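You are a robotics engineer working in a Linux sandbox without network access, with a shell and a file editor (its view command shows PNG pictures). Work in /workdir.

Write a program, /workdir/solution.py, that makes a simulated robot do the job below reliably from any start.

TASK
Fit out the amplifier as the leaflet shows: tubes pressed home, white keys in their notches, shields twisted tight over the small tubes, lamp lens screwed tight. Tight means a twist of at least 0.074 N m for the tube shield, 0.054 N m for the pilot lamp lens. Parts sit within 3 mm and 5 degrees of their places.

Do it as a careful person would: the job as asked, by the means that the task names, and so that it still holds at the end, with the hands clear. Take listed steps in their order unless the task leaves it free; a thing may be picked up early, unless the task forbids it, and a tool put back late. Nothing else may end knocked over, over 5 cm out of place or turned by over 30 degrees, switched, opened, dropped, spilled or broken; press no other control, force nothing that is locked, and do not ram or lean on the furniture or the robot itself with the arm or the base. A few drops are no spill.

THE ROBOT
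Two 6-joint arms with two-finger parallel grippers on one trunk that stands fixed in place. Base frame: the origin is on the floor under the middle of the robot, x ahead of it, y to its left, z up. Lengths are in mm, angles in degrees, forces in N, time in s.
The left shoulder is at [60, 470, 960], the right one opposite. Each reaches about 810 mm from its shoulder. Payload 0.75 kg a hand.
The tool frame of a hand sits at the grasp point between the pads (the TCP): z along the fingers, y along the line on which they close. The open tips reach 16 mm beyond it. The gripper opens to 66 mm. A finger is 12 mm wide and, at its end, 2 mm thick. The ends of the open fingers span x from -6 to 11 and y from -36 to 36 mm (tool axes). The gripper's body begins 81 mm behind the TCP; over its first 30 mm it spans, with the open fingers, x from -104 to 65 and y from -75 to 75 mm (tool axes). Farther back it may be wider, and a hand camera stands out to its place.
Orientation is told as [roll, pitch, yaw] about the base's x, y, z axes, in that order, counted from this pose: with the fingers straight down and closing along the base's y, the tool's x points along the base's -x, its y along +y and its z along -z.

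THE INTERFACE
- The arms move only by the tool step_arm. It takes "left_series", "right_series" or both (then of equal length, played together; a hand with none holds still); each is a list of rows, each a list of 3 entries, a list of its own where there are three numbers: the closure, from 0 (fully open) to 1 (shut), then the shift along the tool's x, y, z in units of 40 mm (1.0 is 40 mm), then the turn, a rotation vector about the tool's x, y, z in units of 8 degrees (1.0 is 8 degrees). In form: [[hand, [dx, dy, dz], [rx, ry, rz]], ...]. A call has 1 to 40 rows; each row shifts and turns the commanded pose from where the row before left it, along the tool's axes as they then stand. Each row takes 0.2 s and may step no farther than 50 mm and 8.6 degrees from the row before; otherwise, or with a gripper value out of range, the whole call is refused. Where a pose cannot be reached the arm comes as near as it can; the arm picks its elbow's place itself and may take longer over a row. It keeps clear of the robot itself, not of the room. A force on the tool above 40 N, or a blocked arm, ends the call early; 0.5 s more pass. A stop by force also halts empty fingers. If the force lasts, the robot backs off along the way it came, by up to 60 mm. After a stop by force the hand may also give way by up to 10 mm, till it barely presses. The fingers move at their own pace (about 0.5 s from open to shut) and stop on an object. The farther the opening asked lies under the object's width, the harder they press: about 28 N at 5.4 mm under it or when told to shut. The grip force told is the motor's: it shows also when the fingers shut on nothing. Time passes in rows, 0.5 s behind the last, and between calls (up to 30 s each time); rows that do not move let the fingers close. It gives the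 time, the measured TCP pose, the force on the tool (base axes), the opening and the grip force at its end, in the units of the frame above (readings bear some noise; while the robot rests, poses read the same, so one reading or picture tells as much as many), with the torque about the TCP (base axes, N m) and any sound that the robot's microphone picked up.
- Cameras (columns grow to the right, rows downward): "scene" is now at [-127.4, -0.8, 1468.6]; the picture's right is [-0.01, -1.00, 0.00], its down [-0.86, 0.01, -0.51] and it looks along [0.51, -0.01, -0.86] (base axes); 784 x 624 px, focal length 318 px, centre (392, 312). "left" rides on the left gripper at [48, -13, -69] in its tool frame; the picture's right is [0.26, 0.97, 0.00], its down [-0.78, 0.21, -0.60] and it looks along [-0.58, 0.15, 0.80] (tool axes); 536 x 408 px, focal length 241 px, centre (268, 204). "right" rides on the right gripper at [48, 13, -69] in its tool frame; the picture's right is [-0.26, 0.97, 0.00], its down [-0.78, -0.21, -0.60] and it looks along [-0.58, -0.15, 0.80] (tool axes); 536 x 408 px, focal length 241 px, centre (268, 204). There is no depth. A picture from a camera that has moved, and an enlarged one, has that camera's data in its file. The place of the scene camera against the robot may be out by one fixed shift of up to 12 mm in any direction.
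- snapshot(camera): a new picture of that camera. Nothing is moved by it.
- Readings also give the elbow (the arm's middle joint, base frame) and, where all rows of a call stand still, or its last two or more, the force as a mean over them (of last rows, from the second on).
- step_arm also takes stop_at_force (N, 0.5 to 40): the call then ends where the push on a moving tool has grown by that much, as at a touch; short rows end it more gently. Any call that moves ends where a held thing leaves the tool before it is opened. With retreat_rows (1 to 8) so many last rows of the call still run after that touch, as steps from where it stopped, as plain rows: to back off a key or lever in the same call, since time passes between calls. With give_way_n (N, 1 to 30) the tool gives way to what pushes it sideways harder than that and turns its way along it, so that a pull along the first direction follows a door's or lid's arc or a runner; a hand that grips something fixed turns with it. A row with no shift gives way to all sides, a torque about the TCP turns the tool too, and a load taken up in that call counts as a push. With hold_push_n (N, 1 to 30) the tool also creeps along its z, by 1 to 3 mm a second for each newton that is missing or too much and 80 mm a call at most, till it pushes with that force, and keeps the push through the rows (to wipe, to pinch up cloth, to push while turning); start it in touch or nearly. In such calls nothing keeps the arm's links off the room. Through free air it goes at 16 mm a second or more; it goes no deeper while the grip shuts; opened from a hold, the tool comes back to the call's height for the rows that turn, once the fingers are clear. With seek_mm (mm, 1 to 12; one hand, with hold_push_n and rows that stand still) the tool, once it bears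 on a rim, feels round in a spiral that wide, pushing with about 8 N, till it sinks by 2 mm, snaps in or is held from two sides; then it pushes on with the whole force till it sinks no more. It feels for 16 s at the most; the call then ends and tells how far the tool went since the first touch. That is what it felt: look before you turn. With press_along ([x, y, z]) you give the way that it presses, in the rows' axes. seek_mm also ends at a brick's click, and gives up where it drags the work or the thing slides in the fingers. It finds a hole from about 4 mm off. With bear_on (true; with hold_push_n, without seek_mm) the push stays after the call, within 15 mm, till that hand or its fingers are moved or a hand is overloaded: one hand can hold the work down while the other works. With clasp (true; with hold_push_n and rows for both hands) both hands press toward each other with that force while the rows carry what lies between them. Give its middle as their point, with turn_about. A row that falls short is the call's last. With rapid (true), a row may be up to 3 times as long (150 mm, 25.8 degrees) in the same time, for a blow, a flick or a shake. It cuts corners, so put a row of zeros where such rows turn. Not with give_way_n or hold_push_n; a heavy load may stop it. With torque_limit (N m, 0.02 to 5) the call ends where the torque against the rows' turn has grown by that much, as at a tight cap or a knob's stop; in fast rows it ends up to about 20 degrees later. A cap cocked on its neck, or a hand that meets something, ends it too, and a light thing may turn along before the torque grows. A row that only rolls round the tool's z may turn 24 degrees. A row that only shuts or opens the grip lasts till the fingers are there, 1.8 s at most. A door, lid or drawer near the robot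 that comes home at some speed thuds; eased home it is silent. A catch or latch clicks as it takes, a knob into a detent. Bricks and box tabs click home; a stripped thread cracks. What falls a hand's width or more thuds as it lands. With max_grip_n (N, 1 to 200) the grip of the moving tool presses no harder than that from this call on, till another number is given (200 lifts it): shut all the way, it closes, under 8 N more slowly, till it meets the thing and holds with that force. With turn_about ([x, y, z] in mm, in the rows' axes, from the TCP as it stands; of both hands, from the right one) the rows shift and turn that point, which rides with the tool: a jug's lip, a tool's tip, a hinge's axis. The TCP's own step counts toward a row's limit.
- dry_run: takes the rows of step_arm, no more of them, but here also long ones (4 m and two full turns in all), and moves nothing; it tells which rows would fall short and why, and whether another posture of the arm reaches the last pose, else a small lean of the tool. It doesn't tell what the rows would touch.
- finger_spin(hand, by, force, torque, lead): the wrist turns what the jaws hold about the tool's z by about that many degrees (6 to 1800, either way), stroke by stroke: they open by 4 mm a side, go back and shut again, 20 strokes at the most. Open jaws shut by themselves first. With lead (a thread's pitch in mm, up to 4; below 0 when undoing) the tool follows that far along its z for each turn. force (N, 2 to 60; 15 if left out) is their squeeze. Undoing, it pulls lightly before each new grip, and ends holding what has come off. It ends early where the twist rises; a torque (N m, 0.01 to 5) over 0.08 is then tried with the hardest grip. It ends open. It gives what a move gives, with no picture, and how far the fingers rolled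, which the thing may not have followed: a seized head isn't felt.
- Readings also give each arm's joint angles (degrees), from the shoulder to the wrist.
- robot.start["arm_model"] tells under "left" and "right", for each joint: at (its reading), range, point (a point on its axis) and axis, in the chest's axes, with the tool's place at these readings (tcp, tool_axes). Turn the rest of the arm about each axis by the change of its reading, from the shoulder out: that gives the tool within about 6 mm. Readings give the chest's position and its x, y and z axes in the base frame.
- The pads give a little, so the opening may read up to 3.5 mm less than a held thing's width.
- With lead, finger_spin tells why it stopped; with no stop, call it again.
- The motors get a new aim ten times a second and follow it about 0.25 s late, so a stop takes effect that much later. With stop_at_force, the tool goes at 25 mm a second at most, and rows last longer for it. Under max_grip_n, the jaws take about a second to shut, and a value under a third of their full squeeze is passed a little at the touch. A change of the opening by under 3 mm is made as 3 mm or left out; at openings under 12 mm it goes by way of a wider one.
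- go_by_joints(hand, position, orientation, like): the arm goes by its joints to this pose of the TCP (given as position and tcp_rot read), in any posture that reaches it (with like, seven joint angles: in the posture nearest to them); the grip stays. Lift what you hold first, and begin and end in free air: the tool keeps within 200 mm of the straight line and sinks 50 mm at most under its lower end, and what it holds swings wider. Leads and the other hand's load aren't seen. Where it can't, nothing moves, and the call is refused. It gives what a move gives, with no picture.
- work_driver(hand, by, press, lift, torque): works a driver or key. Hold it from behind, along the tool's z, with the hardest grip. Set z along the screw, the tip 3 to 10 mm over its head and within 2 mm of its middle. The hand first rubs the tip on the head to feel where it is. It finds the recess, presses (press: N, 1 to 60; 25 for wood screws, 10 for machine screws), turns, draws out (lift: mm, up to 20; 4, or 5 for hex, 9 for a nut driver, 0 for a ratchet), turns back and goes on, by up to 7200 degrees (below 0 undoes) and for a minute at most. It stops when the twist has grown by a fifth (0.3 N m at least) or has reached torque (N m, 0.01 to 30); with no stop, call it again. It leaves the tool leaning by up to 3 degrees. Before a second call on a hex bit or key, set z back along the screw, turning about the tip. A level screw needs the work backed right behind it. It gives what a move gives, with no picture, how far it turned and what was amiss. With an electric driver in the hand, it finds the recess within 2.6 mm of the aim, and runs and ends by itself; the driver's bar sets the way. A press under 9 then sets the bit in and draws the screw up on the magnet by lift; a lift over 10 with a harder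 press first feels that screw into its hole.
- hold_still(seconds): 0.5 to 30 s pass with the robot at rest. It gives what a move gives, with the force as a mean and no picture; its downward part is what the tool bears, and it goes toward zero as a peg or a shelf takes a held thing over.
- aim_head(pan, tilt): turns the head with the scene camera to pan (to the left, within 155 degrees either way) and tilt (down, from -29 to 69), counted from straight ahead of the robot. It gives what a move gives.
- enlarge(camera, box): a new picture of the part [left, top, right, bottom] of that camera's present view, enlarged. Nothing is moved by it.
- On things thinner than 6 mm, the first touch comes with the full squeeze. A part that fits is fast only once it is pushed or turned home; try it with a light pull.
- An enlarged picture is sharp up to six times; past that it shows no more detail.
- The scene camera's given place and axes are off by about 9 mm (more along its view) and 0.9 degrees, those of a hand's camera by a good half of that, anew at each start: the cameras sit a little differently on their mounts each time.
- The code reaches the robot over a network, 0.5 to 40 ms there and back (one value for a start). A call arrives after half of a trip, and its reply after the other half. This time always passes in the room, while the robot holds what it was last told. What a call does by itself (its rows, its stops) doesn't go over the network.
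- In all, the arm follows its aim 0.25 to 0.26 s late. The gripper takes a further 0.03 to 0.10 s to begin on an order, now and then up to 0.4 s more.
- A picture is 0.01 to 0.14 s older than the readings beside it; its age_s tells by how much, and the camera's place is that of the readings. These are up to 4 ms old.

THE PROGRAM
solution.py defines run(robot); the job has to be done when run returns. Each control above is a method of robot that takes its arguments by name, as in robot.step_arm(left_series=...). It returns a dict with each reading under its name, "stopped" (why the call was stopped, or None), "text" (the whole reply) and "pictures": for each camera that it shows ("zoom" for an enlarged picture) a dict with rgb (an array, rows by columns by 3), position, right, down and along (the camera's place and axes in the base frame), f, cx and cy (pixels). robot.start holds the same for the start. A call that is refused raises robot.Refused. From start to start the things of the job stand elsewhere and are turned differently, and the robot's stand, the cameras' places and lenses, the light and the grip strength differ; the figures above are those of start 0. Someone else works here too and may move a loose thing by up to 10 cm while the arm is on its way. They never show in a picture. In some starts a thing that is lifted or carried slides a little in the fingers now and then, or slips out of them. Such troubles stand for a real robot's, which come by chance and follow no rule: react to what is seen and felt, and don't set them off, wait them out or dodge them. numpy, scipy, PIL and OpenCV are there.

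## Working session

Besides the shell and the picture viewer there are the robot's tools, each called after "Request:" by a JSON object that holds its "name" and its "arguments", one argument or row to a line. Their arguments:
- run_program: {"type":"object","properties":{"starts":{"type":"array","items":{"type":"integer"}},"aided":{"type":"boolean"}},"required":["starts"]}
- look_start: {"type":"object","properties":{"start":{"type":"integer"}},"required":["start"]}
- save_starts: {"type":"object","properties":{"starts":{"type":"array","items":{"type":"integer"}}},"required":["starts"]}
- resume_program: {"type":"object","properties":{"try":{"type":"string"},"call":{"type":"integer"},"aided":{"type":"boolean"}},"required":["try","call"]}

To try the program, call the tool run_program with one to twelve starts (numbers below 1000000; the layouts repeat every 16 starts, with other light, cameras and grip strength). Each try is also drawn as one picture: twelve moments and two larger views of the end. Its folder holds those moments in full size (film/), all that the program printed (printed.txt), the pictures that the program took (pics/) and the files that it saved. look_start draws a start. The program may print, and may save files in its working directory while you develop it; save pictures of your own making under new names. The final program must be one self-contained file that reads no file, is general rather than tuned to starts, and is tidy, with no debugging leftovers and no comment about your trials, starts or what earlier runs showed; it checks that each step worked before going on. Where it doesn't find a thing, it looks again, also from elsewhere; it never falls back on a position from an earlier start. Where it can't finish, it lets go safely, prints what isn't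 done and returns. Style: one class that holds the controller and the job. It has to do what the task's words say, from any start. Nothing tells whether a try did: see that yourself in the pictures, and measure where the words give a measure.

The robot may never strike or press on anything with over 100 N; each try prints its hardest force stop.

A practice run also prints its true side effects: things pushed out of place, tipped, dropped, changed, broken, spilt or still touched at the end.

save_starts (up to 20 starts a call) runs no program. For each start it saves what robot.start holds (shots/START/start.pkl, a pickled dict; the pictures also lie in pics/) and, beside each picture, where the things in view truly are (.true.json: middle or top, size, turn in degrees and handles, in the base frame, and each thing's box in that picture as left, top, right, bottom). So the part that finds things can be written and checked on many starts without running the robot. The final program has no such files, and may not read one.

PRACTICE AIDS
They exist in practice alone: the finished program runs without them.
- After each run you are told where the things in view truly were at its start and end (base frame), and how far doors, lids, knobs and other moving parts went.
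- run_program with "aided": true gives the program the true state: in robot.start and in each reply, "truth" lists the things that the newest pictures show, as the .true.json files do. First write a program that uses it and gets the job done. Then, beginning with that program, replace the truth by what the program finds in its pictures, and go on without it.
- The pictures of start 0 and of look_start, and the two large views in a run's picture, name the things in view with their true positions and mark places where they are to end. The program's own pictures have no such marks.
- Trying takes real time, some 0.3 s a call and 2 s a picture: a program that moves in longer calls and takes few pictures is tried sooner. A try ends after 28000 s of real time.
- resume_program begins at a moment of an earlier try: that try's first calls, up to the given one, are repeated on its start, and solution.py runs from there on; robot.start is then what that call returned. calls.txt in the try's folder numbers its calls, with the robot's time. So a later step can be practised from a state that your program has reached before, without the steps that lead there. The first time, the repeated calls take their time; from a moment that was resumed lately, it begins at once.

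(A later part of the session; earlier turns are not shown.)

```bash
cd /workdir && cat plan.py hooks.py stub.py build.py
```

```text
from parts import *

# ---------------------------------------------------------------- room for the hand

MARGINS = (0, 1, 2, 3, 5, 8, 12)
CROWDING = np.array([np.inf, 40, 16, 8, 4, 1.5, 0.5, 0])  # cost by the number of margins that are kept
MAP_CORNER, MAP_SIZE = np.array([100, -800]), np.array([800, 1600])
HOVER = 70.0
OVER_PARTS = TABLE + 98  # no loose part reaches higher


def terrain(things, floor=TABLE):
    """For each margin, the height that a point must keep over every square millimetre of the table."""
    heights = np.full(MAP_SIZE, floor, np.float32)
    heights[:175 - MAP_CORNER[0]] = 840  # the robot's trunk and shoulders
    for side in SIDES:
        cv2.circle(heights, (shoulder(side)[:2] - MAP_CORNER)[::-1].astype(int).tolist(), 140, 1200, -1)
    for points in (apply(thing.T, piece) for thing in things for piece in thing.kind.pieces):
        solid = hull(points)
        low, high = (np.clip(v[:2] - MAP_CORNER, 0, MAP_SIZE - 1).astype(int) for v in (points.min(0), points.max(0) + 1))
        cells = grid(*map(np.arange, low, high + 1)).astype(int)
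        up = np.where(np.abs(solid[:, 2]) < 1e-4, 1e-4, solid[:, 2])
        z = -((cells + MAP_CORNER + 0.5) @ solid[:, :2].T + solid[:, 3]) / up
        top, bottom = z[:, up > 0].min(1), z[:, up < 0].max(1)
        np.maximum.at(heights, tuple(cells[top >= bottom].T), top[top >= bottom])
    maps = []
    for margin, more in zip(MARGINS, np.diff(MARGINS, prepend=0)):
        heights = cv2.dilate(heights, cv2.getStructuringElement(cv2.MORPH_ELLIPSE, (2 * int(more) + 1,) * 2))
        maps.append(heights + 0.5 + margin / 4)
    return maps


def room(maps, poses, points):
    """How many of the margins the points keep at each pose; they keep them all the way up from there, too."""
    kept = np.zeros(len(poses), int)
    for first in range(0, len(poses), 500):
        at = apply(poses[first:first + 500], points)
        cells = np.clip(at[..., :2] - MAP_CORNER, 0, MAP_SIZE - 1).astype(int) @ [MAP_SIZE[1], 1]
        free = np.arange(len(at))
        for heights in maps:
            free = free[(at[free, :, 2] > heights.ravel()[cells[free]]).all(1)]
            kept[first + free] += 1
    return kept


def crust(*spans):
    """Points on the faces of a box, with an allowance."""
    axes = [np.linspace(a - 5, b + 5, int((b - a + 10) / 19) + 2) for a, b in spans]
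    points = grid(*axes)
    return points[((points == points.min(0)) | (points == points.max(0))).any(1)]


BODY = np.vstack([crust((-25, 25), (-75, 75), (-108, -81)), crust((-45, 12), (-30, 30), (-150, -100)),
                  crust((38, 60), (-23, 23), (-98, -76)), crust((-104, -70), (-30, 30), (-140, -102)),
                  crust((-122, -115), (-30, 30), (-130, -120))] + [ring(45, z) for z in np.arange(-245, -150, 18)])


def hand_points(width):
    z = np.array([16, 13, 9, 4, -2, -9, -16, -24, -33, -42, -51, -61, -71, -81])
    back, front, inner, outer = (np.interp(-z, (-16, 24, 50, 81), v) for v in
                                 ((-5.5, -18, -28, -38), (5.5, 13, 19, 25), (0, 3.5, 5, 5), (2.2, 19, 29, 29)))
    finger = np.vstack([np.c_[x, y + width / 2, z] for x in (back, (back + front) / 2, front) for y in (inner, outer)])
    return np.vstack([finger, finger * [1, -1, 1], BODY])


def strain(q):
    """Cost of a posture: it grows toward the joints' limits and toward a straight elbow or wrist."""
    spare, elbow, wrist = np.minimum(q - JOINT_LOW, JOINT_HIGH - q).min(-1), q[..., 2], q[..., 4]
    cost = np.interp(spare, (2, 6, 14), (8, 2, 0)) + np.interp(elbow, (30, 40, 48), (8, 2, 0)) + np.interp(wrist, (10, 20, 35), (8, 2, 0))
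    return np.where((spare > 2) & (wrist > 10), cost, np.inf)


def reach_costs(arm, poses, rise=HOVER):
    """Cost of coming straight down to each pose."""
    low, high = (true_joints(arm.side, T, arm.error) for T in (poses, raised(poses, rise)))
    return np.where(np.abs(high - low).max(-1) < 50, np.maximum(strain(low), strain(high) / 2), np.inf)


def pose_costs(arm, maps, poses, width, usable=True):
    costs = np.where(usable, reach_costs(arm, poses), np.inf)
    usable = np.isfinite(costs)
    costs[usable] += CROWDING[room(maps, poses[usable], hand_points(width))]
    return costs


# ---------------------------------------------------------------- grasps

AZIMUTHS = np.arange(0, 360, 10)
EYE = (48, 0, -69)  # about where the camera sits on either hand
REGRASP, SLIDE, DRAG = 12.0, 5.0, 18.0  # costs of an extra move
BACKLASH = 1.3  # how much farther than the holder the fingertips in its hole must go
CRADLE = 1.3  # opening of fingertips that rest on top of a lying part, in radii
SLACKS = ((14, 0), (9, 2), (5, 6))  # how much wider than the part the fingers open, and the cost of that


def grasp_table(heights, depths, tilts=(*range(0, 101, 10), 115, 130, 145), rolls=(0, 180)):
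    """Hand poses in a part's frame, by shape of grasp and azimuth, and the cost of each shape; the best values come first."""
    index = grid(range(len(heights)), range(len(depths)), tilts, rolls)
    height, depth = np.take(heights, index[:, 0].astype(int)), np.take(depths, index[:, 1].astype(int))
    tilt, roll = index[:, 2:].T
    poses = pointing(np.outer(height, UP)[:, None], AZIMUTHS, tilt[:, None], roll[:, None]) @ shift(0, 0, -depth[:, None])
    eyes = apply(poses[:, 0], [EYE])[:, 0]
    endwise = np.interp(angle_between(unit(eyes - np.outer(height, UP)), UP), (10, 35), (7, 0)) + (roll == 180)
    foot = inv(poses[:, 0])[:, :3, 3] - EYE
    cut_off = np.interp(np.degrees(np.arctan2(foot[:, 0], foot[:, 2])), (-4, 10), (0, 4))
    return poses, (index[:, 0] + index[:, 1] * (index[:, 1] + 1) + np.interp(tilt, (50, 70, 100), (0, 1, 5)) + endwise + cut_off)[:, None]


for _kind, _heights, _depths in ((POWER, (45, 53, 37, 61), (6, 12, 15)), (RECTIFIER, (42, 35, 50), (6, 12, 15)),
                                 (SMALL, (29, 20, 35, 9), (9, 12.5, 15)), (SHIELD, (42, 51, 30, 18, 8), (7, 12, 15)),
                                 (LENS, (7, 9), (11.5, 13))):
    _kind.grasps, _kind.grasp_costs = grasp_table(_heights, _depths)
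    _kind.end_grasps = grasp_table([(_kind.low + _kind.top) / 2], [9.5], [90], (90, 270))[0]
    _kind.cradle = 35 if _kind.keyed else 0.45 * _kind.top


def opening(kind, slack, grasp=None):
    """The fingers' opening for a grasp across the part, or from end to end."""
    endwise = grasp is not None and abs(grasp[2, 1]) > 0.7
    return min((kind.top - kind.low if endwise else 2 * kind.radius) + slack, 66)


def varied(costs, variety):
    """Costs with a random share, so that a move that has failed is not simply made again."""
    return costs + variety * rng.random(np.shape(costs)[0]).reshape(-1, *[1] * (np.ndim(costs) - 1))


def plan_transfer(arms, maps, part, seat, spot, variety):
    """The best next move of a part: onto its seat, or else to the spot, where it is set down for a better grasp."""
    kind, count = part.kind, len(AZIMUTHS)
    under = 0 if upright(part.T) else heading(-part.T[2, :3])
    G = turn(2, under) @ kind.grasps
    above = np.abs(wrapped(AZIMUTHS)) <= (180 if upright(part.T) else 40)
    skew = 0 if upright(part.T) else np.abs(wrapped(AZIMUTHS)) / 10
    standing = shift(*spot, TABLE - kind.low)
    beds = shift(*spot, TABLE + kind.girth) @ lying(kind, np.arange(0, 360, 30))
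    level = kind.grasps[:, 0]
    eyes = apply(G, [EYE])[..., 0, :]
    blind = kind.keyed * np.interp(np.abs(heading(-eyes)), (35, 55), (0, 4)) + np.interp(eyes[..., 2], (20, 45), (2, 0))
    tables = []
    for arm in arms:
        takes = np.array([pose_costs(arm, maps, part.T @ G, opening(kind, slack), above) + extra for slack, extra in SLACKS])
        tables.append(Bag(arm=arm, grasps=G, take=takes.min(0) + varied(kind.grasp_costs, variety) + skew, slack=takes.argmin(0),
                          put=pose_costs(arm, maps, seat @ G, opening(kind, 8)) + reach_costs(arm, seat @ G) + blind,
                          stand=pose_costs(arm, maps, standing @ G, opening(kind, 14)),
                          lay=pose_costs(arm, maps, beds[:, None] @ level, opening(kind, 14))))
    turned = (np.arange(count) + np.arange(count)[:, None]) % count  # [spin, azimuth]
    if kind.keyed:
        from_standing = np.min([(t.stand[:, turned] + (t.put + kind.grasp_costs)[:, None]).min((0, 2)) for t in tables], 0)
        from_standing = np.minimum(from_standing, from_standing.min() + REGRASP)
    else:
        from_standing = np.full(count, min((t.stand.min(1) + (t.put + kind.grasp_costs).min(1)).min() for t in tables))
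    from_lying = np.min([(t.lay + np.minimum((t.stand + kind.grasp_costs).min(1) + REGRASP + from_standing.min(),
                                             np.inf if kind.keyed else (t.put + kind.grasp_costs).min(1))).min(1) for t in tables], 0)
    moves = []

    def offer(table, costs, goals, final):
        shape, goal, azimuth = np.unravel_index(np.argmin(costs), costs.shape)
        moves.append(Bag(cost=costs.min(), arm=table.arm, grasp=table.grasps[shape, azimuth], goal=goals[goal], final=final,
                         slack=SLACKS[table.slack[shape, azimuth]][0], first=table.take[shape, azimuth]))

    spins = turn(2, AZIMUTHS)
    for t in tables:
        take = t.take[:, None]
        if not kind.keyed:
            offer(t, take + t.put[:, turned], seat @ spins, True)
        elif part.key_seen:
            offer(t, take + t.put[:, None], [seat], True)
        offer(t, take + t.stand[:, turned] + REGRASP + from_standing[:, None], standing @ spins, False)
        if not upright(part.T):
            offer(t, take + (t.lay.T + REGRASP + from_lying)[..., None] + 4 * skew, beds @ turn(2, -under), False)
        if not upright(part.T) and kind in (SMALL, SHIELD):
            ends = Bag(arm=t.arm, grasps=turn(2, under) @ kind.end_grasps, slack=np.zeros((2, count), int))
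            ends.take = pose_costs(t.arm, maps, part.T @ ends.grasps, 66, np.abs(wrapped(AZIMUTHS)) <= 60) + skew + (10 if kind is SMALL else 25)
            lay = pose_costs(t.arm, maps, beds[:, None] @ kind.end_grasps[:, 0], 66)
            offer(ends, varied(ends.take, variety)[:, None] + (lay.T + REGRASP + from_lying)[..., None] + 4 * skew, beds @ turn(2, -under), False)
    return min(moves, key=lambda move: move.cost)


def plan_rest(arm, maps, spot):
    """The best pose at the spot, standing or lying, for the part that the arm holds."""
    kind = arm.part.kind
    standing = shift(*spot, TABLE - kind.low) @ turn(2, AZIMUTHS)
    beds = shift(*spot, TABLE + kind.girth) @ lying(kind, AZIMUTHS) @ turn(2, -heading(arm.grasp[:3, 2]))
    goals = np.r_[standing, beds]
    costs = pose_costs(arm, maps, goals @ arm.grasp, opening(kind, 14, arm.grasp)) + np.repeat([0, 5], len(AZIMUTHS))
    return goals[np.argmin(costs)]


def grasping_cost(arms, maps, kind, poses, skews=(-30, -20, -10, 0, 10, 20, 30)):
    """For each pose of a lying part, turned about its axis so that its x points down: the mean cost of its best few grasps."""
    grasps, extra = kind.grasps[:, np.array(skews) // 10], kind.grasp_costs + np.abs(skews) / 10
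    costs = [pose_costs(arm, maps, poses[:, None, None] @ grasps, opening(kind, 12)) + extra for arm in arms]
    return np.sort(np.hstack(costs).reshape(len(poses), -1), 1)[:, :3].mean(1)


def plan_drag(arms, maps, part, variety):
    """The best way to drag a lying part, cradled between the fingertips, to where the fingers have room beside it."""
    kind = part.kind
    frame = part.T @ turn(2, heading(-part.T[2, :3]))
    ways = np.array([length * ring(1, 0, n=24) for length in (12, 20, 30, 45, 60, 80, 105, 130)]).reshape(-1, 3)
    along = np.linspace(0, 1, 9)[1:]
    core = np.vstack([ring(kind.radius - 3, z) for z in np.linspace(2, kind.top - 4, 9)] + [ring(3, kind.low + 3)])
    core = apply(raised(part.T, 2), core)
    ways = ways[[room(maps[:1], shift(*np.outer(along, way).T), core).all() for way in ways]]
    if not len(ways):
        return Bag(cost=np.inf)
    after = grasping_cost(arms, maps, kind, shift(*ways.T) @ frame, [0]) + np.linalg.norm(ways, axis=1) / 25
    lean, tilt = grid(range(-45, 46, 15), (90, 70, 110, 50, 130, 38, 142)).T
    cradles = frame @ pointing(UP * kind.cradle, lean, tilt, 180) @ shift(0, 0, -16 - 0.7 * kind.radius / np.sin(np.radians(tilt)))
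    ease = varied((lean / 12) ** 2 + ((tilt - 90) / 20) ** 2, variety)
    moves = []
    for arm in arms:
        for i in np.argsort(pose_costs(arm, maps, cradles, CRADLE * kind.radius) + ease)[:8]:
            for j in np.argsort(after)[:8]:
                swept = pose_costs(arm, maps, shift(*np.outer(np.r_[0, along], ways[j]).T) @ cradles[i], CRADLE * kind.radius)
                moves.append(Bag(cost=DRAG + swept.max() + ease[i] + after[j], arm=arm, start=cradles[i], way=ways[j]))
    return min(moves, key=lambda move: move.cost)


def distance(thing, points):
    """How near the points come to the box that is a large thing's body, seen from above."""
    outside = np.abs(apply(inv(thing.T), points)[:, :2]) - thing.kind.pieces[0][-1, :2]
    return np.hypot(*outside.clip(0).T).min()


def plan_slide(arms, things, part, slid_so_far, variety):
    """The best way to slide the holder a little away from a lying part, with the fingertips in one of its holes."""
    holder, amplifier = (next(thing for thing in things if thing.kind is kind) for kind in (HOLDER, AMPLIFIER))
    moves, maps = [Bag(cost=np.inf)], terrain([thing for thing in things if thing is not holder])
    cornered = [thing for thing in things if not upright(thing.T) and distance(amplifier, outline(thing)) < 30]
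    after = grasping_cost(arms, maps, part.kind, part.T @ turn(2, [heading(-part.T[2, :3])]))[0]
    azimuth, tilt, roll = grid(range(0, 360, 30), (0, 12, 24), (0, 90, 180, 270)).T
    for _, at in HOLES[:3] if distance(holder, outline(part)) < 15 else ():
        pin = apply(holder.T, [*at, HOLDER.top - 7])
        lever = np.cross(UP, pin - holder.T[:3, 3]) / 65
        starts = pointing(pin, azimuth, tilt, roll) @ shift(0, 0, -16)
        for way in ring(22, 0, n=12):
            step = way - lever * (lever @ way) / (1 + lever @ lever)
            step = np.r_[step, UP * np.degrees(lever @ step / 65)]
            slid, off = Bag(kind=HOLDER, T=moved(holder.T, step)), np.linalg.norm((slid_so_far + step) * [1, 1, 1, 2, 2, 2])
            clear, squeezing = distance(slid, outline(part)), any(distance(slid, outline(other)) == 0 for other in cornered)
            if off < 36 and distance(amplifier, outline(slid)) > 12 and not squeezing and clear > distance(holder, outline(part)) + 8:
                for arm in arms:
                    costs = np.maximum(*(pose_costs(arm, maps, shift(*k * way) @ starts, 0) for k in (0, BACKLASH))) + tilt / 12
                    cost = SLIDE + after + costs.min() + max(25 - clear, 0) / 3 + off / 20 + variety * rng.random()
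                    moves.append(Bag(cost=cost, arm=arm, start=starts[np.argmin(costs)], way=BACKLASH * way))
    return min(moves, key=lambda move: move.cost)


def plan_twist(arms, maps, part, variety):
    """The hand poses of the best clockwise stroke round a part on its seat."""
    kind, best = part.kind, Bag(cost=np.inf)
    poses = part.T @ kind.grasps
    for arm in arms:
        costs = varied(pose_costs(arm, maps, poses, opening(kind, 10)), variety)
        q = true_joints(arm.side, poses, arm.error)
        costs[np.abs(q - np.roll(q, 1, 1)).max(-1) > 30] = np.inf
        worst = costs
        for length in range(1, 13):
            worst = np.maximum(worst, np.roll(costs, length, 1))
            total = worst + kind.grasp_costs + (20 + kind.thread / 6) / length
            shape, first = np.unravel_index(np.argmin(total), total.shape)
            if total.min() < best.cost:
                best = Bag(cost=total.min(), arm=arm, stroke=part.T @ turn(2, -np.arange(0, 10 * length + 1, 5)) @ kind.grasps[shape, first])
    return best


def plan_view(arm, maps, target, solids, q, earlier, nearest, side):
    """The arm's best clear, steep view of the target that differs from the earlier ones (camera places); from the side (a heading) if given."""
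    azimuth, tilt, roll, farther = grid(range(0, 360, 15), range(0, 50, 15), (0, 180), (0, 20, 40, 65)).T
    poses = pointing(target, azimuth, tilt, roll) @ shift(0, 0, -nearest - farther)
    eyes, joints = (poses @ arm.mount)[:, :3, 3], true_joints(arm.side, poses, arm.error)
    costs = strain(joints) / 2 + np.abs(joints - q).max(-1) / 60 + np.abs(angle_between(unit(eyes - target), UP) - 27) / 5
    costs += 3 * CROWDING[room(maps, raised(poses, -14), hand_points(66))] + farther / 15
    for eye in earlier:
        costs += np.interp(angle_between(unit(eyes - target), unit(eye - target)), (0, 45), (25, 0))
    if side is not None:
        costs += np.interp(np.abs(wrapped(heading(eyes - target) - side)), (20, 50, 90), (0, 20, 30))
    usable = np.isfinite(costs)
    costs[usable] += [30 * hidden(target + ring(22, 0), eye, solids).mean() for eye in eyes[usable]]
    return Bag(cost=costs.min() + 8 * arm.parked, arm=arm, joints=joints[np.argmin(costs)])


def plan_way(arm, maps, points, start, goal):
    """Ways by the joints from start to goal, lifted at the shoulder by more or less; the best first."""
    ways = []
    for lift in (0, 5, 10, 16, 24, 34, 45):
        corners = np.array([start, start, goal, goal]) - np.outer([0, lift, lift, 0], np.eye(6)[1])
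        if within_limits(corners[1:3]).all() or not lift:
            poses = true_pose(arm.side, np.vstack([np.linspace(a, b, n) for a, b, n in zip(corners, corners[1:], (15, 70, 15))]), arm.error)
            away = np.min([np.linalg.norm(gap(poses, end) * [1, 1, 1, 2, 2, 2], axis=1) for end in poses[[0, -1]]], 0)
            kept = room(maps, raised(poses, -np.minimum(away / 3, 35)), points)
            if kept.min() >= min(kept[0], kept[-1], 4):
                ways.append((CROWDING[kept.clip(1)].max() + lift / 50, corners[1:] if lift else corners[3:]))
    return [way for _, way in sorted(ways, key=lambda w: w[0])]
"""Development harness: logging, pictures with overlays, state for resumes."""
import sys; sys.path.insert(0,'/workdir')
import pickle, time, os, io
import job, geo, parts, plan
from job import *
np.set_printoptions(precision=1,suppress=True,linewidth=220)
KINDS={k.name:k for k in (POWER,RECTIFIER,SMALL,SHIELD,LENS,HOLDER,BOARD,AMPLIFIER)}
class P(pickle.Pickler):
    def persistent_id(s,o): return o.name if isinstance(o,Bag) and KINDS.get(getattr(o,'name',None)) is o else None
class U(pickle.Unpickler):
    def persistent_load(s,n): return KINDS[n]
def dump(o,f):
    with open(f,'wb') as h: P(h).dump(o)
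def load(f): return U(open(f,'rb')).load()
def overlay(v,model,T,im=None,col=(0,255,0)):
    if im is None: im=(255*(np.asarray(v.rgb)[...,::-1]/255.)**.75).astype(np.uint8).copy()
    for u in pixels(v,apply(T,visible_marks(v,model,T)[0][:,:3])): cv2.circle(im,(int(round(u[0])),int(round(u[1]))),1,col,-1)
    return im
def raw(v): return dict(rgb=np.asarray(v.rgb),f=v.f,cx=v.centre[0]+.5,cy=v.centre[1]+.5,eye=v.eye,blocked=v.blocked)
def cooked(d): return make_view(d,d['eye'],d['blocked'])
class Abort(BaseException): pass
class Dev(Job):
    n=0; k=0; verbose=1
    def say(s,*a): print(f'[{s.n}]',*a,flush=True)
    limit=2200; troubles=0; most=8
    def call(s,name,**kw):
        if s.n>s.limit or s.troubles>s.most: raise Abort()
        try: r=super().call(name,**kw)
        except s.robot.Refused as e: s.say('REFUSED',name,str(e)[:200],np.array(kw.get('like',0)),np.array(kw.get('position',0)),s.now['left_joint angles'],s.now['right_joint angles']); raise
        finally: s.n+=1
        if r.get('stopped'): s.say('  stop:',name,str(r['stopped'])[:110])
        if r.get('heard'): s.say('  heard:',r['heard'])
        return r
    def keep(s,tag=''):
        dump({k:v for k,v in vars(s).items() if k not in("robot","now","him") and not callable(v)},f'state_{s.n}.pkl'); s.say('STATE',tag)
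    def restore(s,f): vars(s).update(load(f))
    def shot(s,tag,im): s.k+=1; cv2.imwrite(f'o{s.n:04d}_{tag}.jpg',im)
    def force(s,arm): return f"F{np.array(s.now[arm.side+'_wrist_force'])} M{s.now[arm.side+'_wrist_torque']} w{s.width(arm)} g{s.now[arm.side+'_gripper_force']}"
    def attempt(s,move,*a):
        s.keep(f'{move.__name__} {getattr(a[0],"name","") if a else ""} t={s.now["t"]:.0f} cpu={time.process_time():.0f}'); return super().attempt(move,*a)
    def report(s,t):
        import traceback
        if isinstance(t,Trouble): print('Trouble:',t)
        else: s.say('EXCEPTION',traceback.format_exc()[-900:])
    def uncover(s,step): s.say('uncover',step.name,step.part.turned); super().uncover(step)
    def recover(s): s.troubles+=1; s.say('recover'); s.goal=None; super().recover()
    def survey(s):
        v=super().survey(); s.say('survey amp',s.amplifier.T[:2,3],round(heading(s.amplifier.T[:3,0]),1),[b.T[:2,3].round() for b in s.slabs]); s.shot('survey',np.asarray(v.rgb)[...,::-1]); return v
    def move_amplifier(s,T): s.say('AMP MOVED',gap(s.amplifier.T,T)); super().move_amplifier(T)
    def height_on_seat(s,step):
        part=step.part; h=None
        try: h=super().height_on_seat(step); return h
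        finally:
            f=max(FITS[-3:],key=lambda f:f.score); s.say('height',step.name,h and round(h,1),f'm{f.match:.2f}/{f.count:.0f}',s.truth(part.kind,f.T)); s.shot('height',overlay(f.views[0],part.kind,f.T))
    def check_key(s,step):
        p=step.part; T=p.T; super().check_key(step); s.say('check_key',gap(T,FITS[-1].T),step.fast,s.truth(p.kind,T))
    def tighten(s,step,arm,stroke):
        s.say('tighten',step.name,arm.side,5*len(stroke)-5,f'tilt{angle_between(stroke[0,:3,2],-UP):.0f}'); s.twisting=stroke[0]
        try: super().tighten(step,arm,stroke)
        finally: s.twisting=None; s.say('  turned',round(step.part.turned),step.fast)
    twisting=None
    def seek(s,arm): t=s.now['t']; super().seek(arm); s.say('  seek',round(s.now['t']-t),s.goal is not None and gap(s.goal,s.held(arm)))
    def learn(s,arm,view,q):
        T=true_pose(arm.side,q,arm.error); n=len(FITS); seen=super().learn(arm,view,q); f=FITS[n]
        if s.verbose>1 or seen is None or arm.part: s.say('  learn',arm.side,f'm{f.match:.2f} n{f.count:.0f}',None if seen is None else gap(T,seen))
        if arm.part: s.shot('align',overlay(view,AMPLIFIER,f.T,s.him,(255,255,0)))
        return seen
    def see_hold(s,arm,view):
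        G=arm.grasp; H=s.hand(arm); n=len(FITS); super().see_hold(arm,view)
        s.say('  hold',' '.join(f'{(f.match-.15)*f.count:.0f}' for f in FITS[n:]),gap(np.eye(4),G@inv(arm.grasp)),s.truth(arm.part.kind,H@inv(arm.grasp)))
        s.him=overlay(view,arm.part.kind,H@inv(arm.grasp)); dump((raw(view),arm.part.kind,H,G),f'hold_{s.n}.pkl')
        if arm.part.key_seen: overlay(view,KEY,H@inv(arm.grasp),s.him,(0,0,255))
        s.shot('hold',s.him)
    def follow_part(s,arm,part,spread):
        T=part.T; n=len(FITS)
        try: super().follow_part(arm,part,spread)
        finally:
            f=FITS[n]; s.say('  follow',f'm{f.match:.2f}/{f.count:.0f}',middle(part.kind,f.T)-middle(part.kind,T),s.truth(part.kind,f.T)); s.shot('follow',overlay(f.views[0],part.kind,f.T))
    def inspect(s,place):
        LAST[:]=[],None; ok=super().inspect(place); views,found=LAST; part=s.loose[-1] if ok else None
        if not views: s.say('inspect',place.round(),'no views'); return ok
        dump(([dict(raw(v),rgb=cv2.imencode('.png',np.asarray(v.rgb))[1]) for v in views],place,s.slabs),f'inspect_{s.n}.pkl')
        s.say('inspect',place.round(),len(views),*((found.kind.name,f'm{found.merit:.0f} l{found.lead:.0f}',middle(found.kind,found.T).round(),f'tilt{angle_between(found.T[:3,2],UP):.0f}') if found else ()),'' if part else 'REJECT',*(['key',round(heading(-part.T[:3,0])),part.key_seen] if part and part.kind.keyed and upright(part.T) else []),s.truth(part.kind,part.T) if part else '')
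        ims=[overlay(v,found.kind,found.T) if found else np.asarray(v.rgb)[...,::-1] for v in views]
        if part and part.key_seen: [overlay(v,KEY,part.T,im,(0,0,255)) for v,im in zip(views,ims)]
        s.shot('inspect',np.hstack([cv2.resize(im,(536,408)) for im in ims])); LAST[:]=[],None
        return ok
    def slide(s,m):
        b=s.holder_slid.copy(); s.say('slide',m.arm.side,f'cost {m.cost:.0f}',m.way); super().slide(m); s.say('slid',s.holder_slid-b)
    def take(s,part,m):
        s.say('take',part.kind.name,m.arm.side,f'cost {m.first:.0f}/{m.cost:.0f} {"END " if abs(m.grasp[2,1])>.7 else ""}depth{abs((inv(m.grasp)@[0,0,m.grasp[2,3],1])[2]):.0f} beta{angle_between(m.grasp[:3,2],-UP):.0f} cam{"^" if m.grasp[2,0]>0 else "v"} slack{m.slack} ->', 'seat' if m.final else 'stand' if upright(m.goal) else 'lie')
        super().take(part,m); s.say('  took',s.force(m.arm),gap(m.grasp,m.arm.grasp))
    def drag(s,part,m):
        s.say('drag',part.kind.name,m.arm.side,f'cost {m.cost:.0f}',m.way,'from',middle(part.kind,part.T)); super().drag(part,m)
    def insert(s,arm,step,goal):
        s.goal=s.amplifier.T@goal; super().insert(arm,step,goal); s.goal=None
    goal=None
    def send(s,arm,aims,**kw): s.aims=aims; return super().send(arm,aims,**kw)
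    def truth(s,kind,T):
        ts=[t for t in s.now.get('truth') or [] if kind.name.split()[0] in t['name'] and 'board' not in t['name']]; c=[t for t in s.now.get('truth') or [] if 'chassis' in t['name']]
        if c: s.M=s.amplifier.T@inv(shift(*c[0]['centre'][:2],TABLE+DECK)@turn(2,c[0]['yaw']+90)@shift(6,0,0)); s.dyaw=heading(s.M[:3,0])
        if not ts or s.M is None: return ''
        t=min(ts,key=lambda t:np.linalg.norm(apply(s.M,t['centre'])-middle(kind,T)))
        return f"| true-est {apply(s.M,t['centre'])-middle(kind,T)} tilt {t['tilt']}/{angle_between(T[:3,2],UP):.0f}"+(f" key{wrapped(t['yaw']+90+s.dyaw-heading(T[:3,0])):.0f}" if getattr(kind,'keyed',0) and upright(T) else '')
    M=None
    def follow(s,arm,poses,push=0,**kw):
        q0=s.joints(arm); L=arm.leads.copy(); r=super().follow(arm,poses,push,**kw); q=s.joints(arm)
        tg=[true_joints(arm.side,inv(arm.drift)@T,arm.error) for T in poses[-2:]]
        with open('moves.pkl','ab') as h: pickle.dump(dict(n=s.n,side=arm.side,q0=q0,tg=tg,q=q,L=L,aims=s.aims,push=push,free=kw.get('free',True),stop=r,held=bool(arm.part),miss=gap(poses[-1],s.hand(arm)),F=s.now[arm.side+'_wrist_force'],M=s.now[arm.side+'_wrist_torque']),h)
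        if s.goal is not None and arm.part and gap(s.goal,s.hand(arm)@inv(arm.grasp))[2]<20 and not kw.get('free',not push): s.verbose and s.say(f'   p{push}',gap(s.goal,s.hand(arm)@inv(arm.grasp)),s.force(arm))
        if s.twisting is not None and 'torque_limit' in kw: s.say('   stroke',gap(poses[0],true_pose(arm.side,q0,arm.error))[:3],round(gap(true_pose(arm.side,q0,arm.error),s.hand(arm))[5]),s.force(arm))
        return r
FITS=[]; LAST=[None,None]
_fit=geo.fit
def fit(views,*a,**k):
    f=_fit(views,*a,**k); f.views=views; FITS.append(f)
    for g in FITS[-16:-9]: g.views=None
    return f
job.fit=fit
_fk=parts.fit_key
def fit_key(v,T):
    T=_fk(v,T); FITS.append(Bag(T=T,match=.15+merit(v[0],KEY,T),count=1,score=0,views=v)); return T
job.fit_key=fit_key
_identify=parts.identify
def identify(views,*a):
    r=_identify(views,*a); LAST[:]=views,r; return r
job.identify=identify
def moves(f):
    out=[]
    with open(f,'rb') as h:
        while True:
            try: out.append(pickle.load(h))
            except EOFError: return out
def brief(r): return ' / '.join(l for l in r['text'].split('\n') if not any(k in l for k in('left_','right_','chest','head pan','joint','truth')))[:500]
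def true_of(j,kind,T):
    j.call('snapshot',camera='scene'); return j.truth(kind,T)
def resume(robot,f):
    j=Dev(robot); j.restore('/workdir/runs/'+f); return j
def end(): print('.'+' '*1500+'.')
def guarded(j,f):
    import traceback
    try: f()
    except Abort: j.say('ABORT')
    except Exception: j.say('CRASH',traceback.format_exc()[-900:])
    j.say('END t',j.now['t'],'cpu',round(time.process_time()),'troubles',j.troubles,[s.name for s in j.steps if not(s.part and s.fast)]); end()
import sys; sys.path.insert(0,'/workdir')
from hooks import *
def run(robot):
    j=Dev(robot); guarded(j,j.run)
import re
doc='"""Fits out the tube amplifier: finds the parts with the cameras, presses the tubes home, twists the shields and the lamp lens tight."""\n'
s=doc+open('geo.py').read()
for f in ('parts','plan','job'): s+='\n\n'+re.sub(r'^from \w+ import \*\n\n','',open(f+'.py').read())
open('final.py','w').write(s)
```

```bash
cd /workdir && cat geo.py
```

```text
import re
from contextlib import suppress
from types import SimpleNamespace

import cv2
import numpy as np
from scipy.optimize import least_squares
from scipy.spatial import ConvexHull
from scipy.spatial.transform import Rotation

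rng = np.random.default_rng(0)
UP = np.array([0.0, 0.0, 1.0])
TABLE = 740.0


class Bag(SimpleNamespace):
    """A record that equals only itself."""
    __eq__, __ne__, __hash__ = object.__eq__, object.__ne__, object.__hash__


# ---------------------------------------------------------------- poses (mm, degrees)


def unit(v):
    return v / np.maximum(np.linalg.norm(v, axis=-1, keepdims=True), 1e-9)


def pose(R, p):
    T = np.zeros(np.broadcast_shapes(np.shape(R)[:-2], np.shape(p)[:-1]) + (4, 4))
    T[..., :3, :3], T[..., :3, 3], T[..., 3, 3] = R, p, 1
    return T


def shift(x, y, z):
    return pose(np.eye(3), np.stack(np.broadcast_arrays(x, y, z), -1))


def turn(axis, angle):
    """Pose turned about the x, y or z axis (0, 1, 2)."""
    a, i, j = np.radians(angle), (axis + 1) % 3, (axis + 2) % 3
    T = np.tile(np.eye(4), np.shape(a) + (1, 1))
    T[..., i, i] = T[..., j, j] = np.cos(a)
    T[..., j, i], T[..., i, j] = np.sin(a), -np.sin(a)
    return T


def inv(T):
    return np.linalg.inv(T)


def apply(T, points):
    return np.asarray(points, float) @ T[..., :3, :3].swapaxes(-1, -2) + (T[:3, 3] if T.ndim == 2 else T[..., None, :3, 3])


def moved(T, step, pivot=None):
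    """T shifted by step[:3] and turned by the rotation vector step[3:] about the pivot, in base axes."""
    step = np.asarray(step, float)
    pivot = T[:3, 3] if pivot is None else pivot
    R = Rotation.from_rotvec(step[..., 3:], degrees=True).as_matrix()
    return pose(R @ T[:3, :3], R @ (T[:3, 3] - pivot) + pivot + step[..., :3])


def gap(A, B):
    """The step that moves A to B."""
    R = Rotation.from_matrix(B[..., :3, :3] @ A[..., :3, :3].swapaxes(-1, -2))
    return np.concatenate([B[..., :3, 3] - A[..., :3, 3], R.as_rotvec(degrees=True)], -1)


def raised(T, height):
    return shift(0, 0, height) @ T


def angle_between(a, b):
    return np.degrees(np.arccos(np.clip(np.sum(a * b, -1), -1, 1)))


def heading(v):
    return np.degrees(np.arctan2(v[..., 1], v[..., 0]))


def wrapped(angle):
    return (angle + 180) % 360 - 180


def pointing(place, azimuth, tilt, roll=0):
    """Hand pose whose fingers lean by tilt from straight down toward the azimuth."""
    return pose(np.eye(3), place) @ turn(2, azimuth) @ turn(1, 180 - tilt) @ turn(2, roll)


# ---------------------------------------------------------------- arm kinematics

SIDES = {"left": 1, "right": -1}
UPPER_ARM, ELBOW_KINK, FOREARM, WRIST = np.hypot(300, 60), np.degrees(np.arctan2(60, 300)), 300.0, 199.7
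JOINT_LOW, JOINT_HIGH = np.array([-170, -100, 27, -170, -101, -170]), np.array([170, 70, 172, 170, 122, 170])
FINGERS_IN_TOOL = shift(3.5, 0, -0.4)
TOOL_DOWN = turn(1, 180)


def shoulder(side):
    return np.array([60.0, 470.0 * SIDES[side], 960.0])


def joint_signs(side):
    return np.array([-1, 1, 1, -1, 1, -1]) if side == "left" else np.ones(6)


def forward(side, q):
    """Tool pose for joint angles q."""
    q = np.moveaxis(q * joint_signs(side), -1, 0)
    return (shift(*shoulder(side)) @ turn(2, q[0]) @ turn(1, q[1] + ELBOW_KINK) @ shift(0, 0, UPPER_ARM)
            @ turn(1, q[2] - ELBOW_KINK) @ shift(0, 0, FOREARM) @ turn(2, q[3]) @ turn(1, q[4]) @ turn(2, q[5])
            @ shift(0, 0, WRIST))


def inverse(side, T):
    """Joint angles for the tool pose T, with the elbow up and the wrist bent forward."""
    w = T[..., :3, 3] - WRIST * T[..., :3, 2] - shoulder(side)
    cosine = np.clip((np.sum(w * w, -1) - UPPER_ARM ** 2 - FOREARM ** 2) / (2 * UPPER_ARM * FOREARM), -1, 1)
    bend = np.arccos(cosine)
    lean = np.degrees(np.arctan2(np.hypot(w[..., 0], w[..., 1]), w[..., 2])
                      - np.arctan2(FOREARM * np.sin(bend), UPPER_ARM + FOREARM * cosine))
    M = inv(turn(2, heading(w)) @ turn(1, lean + np.degrees(bend))) @ T
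    roll, pitch = heading(M[..., :3, 2]), angle_between(M[..., :3, 2], UP)
    spin = np.degrees(np.arctan2(M[..., 2, 1], -M[..., 2, 0]))
    return np.stack([heading(w), lean - ELBOW_KINK, np.degrees(bend) + ELBOW_KINK, roll, pitch, spin], -1) * joint_signs(side)


def within_limits(q):
    return ((q > JOINT_LOW) & (q < JOINT_HIGH)).all(-1)


def true_pose(side, q, error):
    """Pose of the fingers, given the arm's errors: 6 joint offsets, 6 of its stand, 6 of its hand."""
    middle = np.array([560.0, 0.0, TABLE])
    return (moved(np.eye(4), error[6:12], middle) @ forward(side, q + error[:6])
            @ moved(FINGERS_IN_TOOL, error[12:]))


def true_joints(side, T, error):
    middle = np.array([560.0, 0.0, TABLE])
    return inverse(side, inv(moved(np.eye(4), error[6:12], middle)) @ T @ inv(moved(FINGERS_IN_TOOL, error[12:]))) - error[:6]


ERROR_SIZES = np.array([0.7, 0.7, 0.7, 1.8, 1.8, 1.8, 12, 12, 3, 0.3, 0.3, 0.7, 0.4, 0.4, 0.5, 0.25, 0.25, 0.3])
STIFFNESS = np.array([300, 250, 400, 60, 110, 30])  # N m per radian


def play(side, q):
    """How far the aim must lead each joint to hold it against its weight, and to overcome its friction."""
    T = forward(side, q)
    reach = np.mean([np.hypot(*(T[:2, 3] - k * T[:2, 2] - shoulder(side)[:2])) for k in (0, WRIST)])
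    return np.array([0, -0.00295 * reach, -0.3, 0, 0, 0]), np.array([0.17, 0.62 + 0.0012 * reach, 0.5, 0.17, 0.3, 0.2])


def jacobian(side, q):
    """Shift (mm) and turn (degrees) of the tool per degree of each joint."""
    return gap(forward(side, q), forward(side, q + 0.01 * np.eye(6))).T / 0.01


# ---------------------------------------------------------------- convex solids, as rows of bounding planes


def hull(points):
    return np.unique(ConvexHull(points).equations.round(5), axis=0)


def grid(*axes):
    return np.stack(np.meshgrid(*axes, indexing="ij"), -1).reshape(-1, len(axes)).astype(float)


def ring(radius, z, at=(0, 0), n=12):
    a = np.arange(n) * 2 * np.pi / n
    return np.stack([at[0] + radius * np.cos(a), at[1] + radius * np.sin(a), np.full(n, z)], 1)


def block(x, y, z):
    return hull(grid(x, y, z))


def drum(radius, z0, z1, at=(0, 0)):
    return np.r_[ring(radius, z0, at), ring(radius, z1, at)]


def placed(T, solids):
    return [solid @ inv(T) for solid in solids]


def hidden(points, eye, solids, slack=0.4):
    """Which points lie behind a solid, seen from the eye."""
    out = np.zeros(len(points), bool)
    for solid in solids:
        rate = (points - eye) @ solid[:, :3].T
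        cut = -(solid[:, :3] @ eye + solid[:, 3] + slack) / np.where(rate == 0, 1e-9, rate)
        out |= np.where(rate < 0, cut, 0).max(1).clip(0) < np.where(rate >= 0, cut, 1).min(1).clip(None, 1)
    return out


# ---------------------------------------------------------------- fitting models to pictures

GREEN, LIGHT, WOOD, PALE, DARK, SOOT, RED, AMBER, GLOSS, GAUDY = range(10)
BLURS = (6, 3, 1.2, 0)


def camera_pose(position, right, down, along, **_):
    U, _, V = np.linalg.svd(np.stack([right, down, along], 1))
    return pose(U @ V, position)


def edge_maps(rgb):
    """The direction (as a doubled angle) and the clearness of edges, at several blurs; the wide blurs leave shading out."""
    gx, gy = cv2.Sobel(rgb, -1, 1, 0, scale=1 / 8), cv2.Sobel(rgb, -1, 0, 1, scale=1 / 8)
    xx, yy, xy = (gx * gx).mean(2), (gy * gy).mean(2), (gx * gy).mean(2)
    edge = np.dstack([xx - yy, 2 * xy]) / (cv2.dilate(xx + yy, np.ones((3, 3))) + (1.5 + 0.012 * rgb.mean(2)) ** 2)[..., None]
    shading = sum((g * cv2.GaussianBlur(g, (0, 0), 2.5)).mean(2) for g in (gx, gy)) / (xx + yy + 0.1)
    crisp = edge * (3 - 3 * shading).clip(0, 1.3)[..., None]
    return [cv2.GaussianBlur(crisp if b > 2 else edge, (0, 0), b) * float(np.hypot(b / 1.2, 1)) ** 0.75 if b else edge for b in BLURS]


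def gloss(light, grey, scale):
    """How much the brightness varies within grey areas: little on mats, much on glass and metal."""
    inner = cv2.erode(grey.astype(np.float32), np.ones((2 * int(max(0.7 * scale, 1)) + 1,) * 2))
    share, mean, square = (cv2.GaussianBlur(inner * light ** power, (0, 0), 2.2 * scale) for power in range(3))
    return np.sqrt((square * share - mean ** 2).clip(0)) / share.clip(0.15) * grey


def tone_maps(rgb, scale):
    """How well each tone describes a pixel, in -1..1 (from red on, in 0..1); the scale is in pixels per mm."""
    (r, g, b), light = np.log(rgb + 6).transpose(2, 0, 1), np.log(rgb.mean(2) + 6)
    level = light - np.percentile(light[::4, ::4], 85)
    wood, dark = (r - b - 0.26) / 0.12, -(level + 0.55) / 0.3
    grey = (np.abs(r - b) < 0.32) & (np.abs(g - (r + b) / 2) < 0.09)
    tones = ((g - r - 0.05) / 0.1, (light - cv2.blur(light, (121, 121))) / 0.4, wood, np.minimum(0.3 - dark, -wood), dark,
             np.minimum(dark + 0.5, -wood), (r - g - np.maximum(g - b + 0.1, 0.4)) / 0.1, np.minimum(r - g - 0.36, g - b - 0.4) / 0.1,
             gloss(level, grey, scale) / 0.2 - 0.25, np.maximum(np.maximum(r, g) - b - 0.9, np.maximum(g, b) - r - 0.55) / 0.15)
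    return np.array([tone.clip(-1 if name < RED else 0, 1) for name, tone in enumerate(tones)], np.float32)


def make_view(picture, eye, blocked=()):
    """A picture prepared for fitting; the blocked solids hide what is behind them."""
    rgb = cv2.GaussianBlur(np.asarray(picture["rgb"], np.float32), (0, 0), 0.8)
    scale = picture["f"] / max(1.15 * (eye[2, 3] - TABLE - 15), 150)
    return Bag(eye=eye, f=picture["f"], centre=np.array([picture["cx"], picture["cy"]]) - 0.5, rgb=picture["rgb"], scale=scale,
               size=np.array(rgb.shape[1::-1]), edges=edge_maps(rgb), tones=tone_maps(rgb, scale), blocked=list(blocked))


def pixels(view, points):
    C = (points - view.eye[:3, 3]) @ view.eye[:3, :3]
    return (C[..., :2] * (view.f / np.maximum(C[..., 2:], 1)) + view.centre).astype(np.float32)


def in_view(view, points, solids=()):
    uv = pixels(view, points)
    return ((uv > 2) & (uv < view.size - 3)).all(1) & ~hidden(points, view.eye[:3, 3], [*solids, *view.blocked])


def where_shown(view, places, mask):
    """The places that are in view where the mask is set."""
    places = places[in_view(view, places)]
    u, v = pixels(view, places).astype(int).T
    return places[mask[v, u]]


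def segment(a, b, n):
    """Edge marks: rows of a point and the edge's direction there."""
    a, b = np.array(a, float), np.array(b, float)
    return np.c_[a + np.outer((np.arange(n) + 0.5) / n, b - a), np.tile(unit(b - a), (n, 1))]


def circle(radius, z, at=(0, 0), n=24):
    return np.c_[ring(radius, z, at, n), np.cross(UP, ring(1, 0, n=n))]


def flanks(eye, radius, z0, z1, at=(0, 0), n=6):
    """The two outlines of an upright cylinder."""
    d = eye[:2] - at
    angles = np.arctan2(d[1], d[0]) + np.array([1, -1]) * np.arccos(min(1, radius / np.hypot(*d)))
    feet = at + radius * np.c_[np.cos(angles), np.sin(angles)]
    return np.vstack([segment((*p, z0), (*p, z1), n) for p in feet])


def spots(points, weights):
    """Tone marks: rows of a point, a tone expected there and its weight (below 0: not that tone)."""
    return np.vstack([np.c_[points, np.tile(pair, (len(points), 1))] for pair in weights.items()])


def visible_marks(view, model, T):
    solids = placed(T, model.opaque)
    return [m[in_view(view, apply(T, m[:, :3]), solids)] for m in model.marks(apply(inv(T), view.eye[:3, 3]))]


def full_score(marks):
    edges, tones = marks
    return len(edges) + np.where(tones[:, 3] < RED, np.abs(tones[:, 4]), tones[:, 4].clip(0)).sum()


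def projected(view, poses, points):
    """Pixel columns and rows of the points at each of the poses."""
    rows = (inv(view.eye) @ poses)[:, :3].reshape(-1, 4).astype(np.float32)
    x, y, z = (rows[:, :3] @ points.T.astype(np.float32) + rows[:, 3:]).reshape(len(poses), 3, -1).swapaxes(0, 1)
    zoom = np.float32(view.f) / np.maximum(z, 1)
    return x * zoom + np.float32(view.centre[0]), y * zoom + np.float32(view.centre[1])


def evidence(view, marks, poses, level):
    """How well the marks agree with the picture at each of the (similar) poses."""
    edges, tones = marks
    total = np.zeros(len(poses))
    if len(edges):
        d = unit(np.subtract(*(pixels(view, apply(poses[0], edges[:, :3] + k * edges[:, 3:])) for k in (0.5, 0))))
        found = cv2.remap(view.edges[level], *projected(view, poses, edges[:, :3]), cv2.INTER_LINEAR)
        total += found.reshape(len(poses), -1) @ np.c_[d[:, 1] ** 2 - d[:, 0] ** 2, -2 * d[:, 0] * d[:, 1]].ravel()
    if len(tones):
        u, v = projected(view, poses, tones[:, :3])
        v = v.clip(0, int(view.size[1]) - 1) + (tones[:, 3] * view.size[1]).astype(np.float32)
        total += cv2.remap(view.tones.reshape(-1, view.size[0]), u, v, cv2.INTER_LINEAR) @ tones[:, 4]
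    return total


def fit(views, model, T, spread, pivot=None, levels=(0, 1, 1, 2, 2, 3, 3, 3), samples=120, rounds=4):
    """The model's pose near T that suits the views best; the columns of spread are the likely steps from T."""
    mean, root, best = np.zeros(spread.shape[1]), np.eye(spread.shape[1]), T
    weights = np.log(samples // 6 + 0.5) - np.log(np.arange(samples // 6) + 1)
    weights /= weights.sum()
    for level in levels:
        marks = [visible_marks(view, model, best) for view in views]
        for _ in range(rounds):
            Z = mean + np.r_[[0 * mean], rng.normal(size=(samples, len(mean)))] @ root.T
            poses = moved(T, Z @ spread.T, pivot)
            score = sum(evidence(v, m, poses, level) for v, m in zip(views, marks)) - np.sum(Z * Z, 1) / 2
            steps = Z[np.argsort(-score)[:len(weights)]] - mean
            mean = mean + weights @ steps
            root = np.linalg.cholesky(0.75 * (steps.T * weights) @ steps + 0.25 * root @ root.T)
        best = moved(T, spread @ mean, pivot)
    marks = [visible_marks(view, model, best) for view in views]
    total = sum(evidence(v, m, best[None], -1)[0] for v, m in zip(views, marks))
    count = sum(map(full_score, marks))
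    return Bag(T=best, score=total - mean @ mean / 2, match=total / max(count, 1), count=count)


# ---------------------------------------------------------------- the hand and the amplifier


def finger_solids(width):
    stations = (17, (-6, 6), (-0.5, 3)), (-50, (-37, 30), (3, 28)), (-80, (-30, 25), (5, 28))
    return [hull(np.vstack([grid(x, s * (width / 2 + np.array(y)), [z]) for z, x, y in stations])) for s in (1, -1)]


def finger_model(width):
    lines = (((-5.05, 0, 16), (5.05, 0, 16), 14), ((-5.05, 0, 16), (-18.2, 3.45, -24), 30),
             ((5.05, 1.67, 16), (13.1, 19.2, -24), 30), ((5.05, 0, 16), (12.6, 4.45, -24), 12))
    edges = np.vstack([segment(*((np.array([a, b]) + [0, width / 2, 0]) * [1, s, 1]), n) for a, b, n in lines for s in (1, -1)])
    return Bag(marks=lambda eye: (edges, np.zeros((0, 5))), opaque=[])


# The amplifier's frame: origin in the middle of its top, x toward its back, y to the left.
DECK = 55.0
PREAMP, OCTAL, PILOT = [(-46, 115), (-46, 45), (-46, -25)], [(32, 58), (32, 0), (32, -58)], (-46, -110)


def amplifier_model():
    pieces = [grid((-80, 80), (-160, 160), (-DECK, 0)), drum(4.2, 0, 12.2, PILOT)]
    for s in (1, -1):
        pieces += [grid((21, 51), (95 * s, 155 * s), (0, 68)), grid((2, 70), (99 * s, 151 * s), (0, 63))]
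    pieces += [drum(11.5, 0, 9.2, p) for p in PREAMP] + [drum(19.5, 0, 12, p) for p in OCTAL]
    knobs = grid((-94, -80), (-150, 150), (-DECK, -8))
    leaflet = np.r_[grid((120, 330), (-245, 245), [-DECK]), grid((265, 330), (-245, 245), [220])]
    rims = [drum(20, 0, 17, p) for p in OCTAL] + [drum(11, 0, 4, PILOT)]
    edges = [segment((x, -159, 0), (x, 159, 0), 30) for x in (-79.6, 78.7)]
    edges += [segment((-79, y, 0), (79, y, 0), 16) for y in (-159.3, 159.3)]
    edges += [circle(10.85, 3.75, PILOT), circle(3.6, 12.2, PILOT, 10)]
    for p in PREAMP:
        edges += [circle(16, 2.1, p, 32), circle(11.55, 9.2, p), circle(6.55, 9.2, p, 20)]
    for p in OCTAL:
        arrow = (10.25, p[1], 0), (1.7, p[1] + 4.2, 0), (1.7, p[1] - 4.2, 0)
        edges += [circle(19.5, 0, p), circle(19.5, 16.8, p, 32), circle(16.4, 16.8, p), circle(10.3, 11.8, p, 20)]
        edges += [segment(arrow[i - 1], arrow[i], 5) for i in range(3)]
    across, along = np.arange(-72, 80, 12), np.arange(-150, 151, 12)
    top = grid(across, along, [0])
    top = top[np.min([np.hypot(*(top[:, :2] - p).T) for p in PREAMP + OCTAL + [PILOT]], 0) > 22]
    tones = np.vstack([spots(top, {GREEN: 0.2}), spots(np.r_[grid((-88, 88), along, [0]), grid(across, (-168, 168), [0])], {GREEN: -0.2}),
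                       spots(ring(7, 4, PILOT), {GREEN: -0.3})] + [spots(ring(9, 9.2, p), {LIGHT: 0.5}) for p in PREAMP]
                      + [spots(ring(r, 16.8, p), {GREEN: -0.3}) for p in OCTAL for r in (8, 16)])
    return Bag(name="amplifier", marks=lambda eye: (np.vstack(edges + [flanks(eye, 19.5, 0, 16.8, p, 3) for p in OCTAL]), tones),
               opaque=[hull(p) for p in pieces], solids=[hull(p) for p in pieces], pieces=pieces + rims + [knobs, leaflet])


AMPLIFIER = amplifier_model()
```

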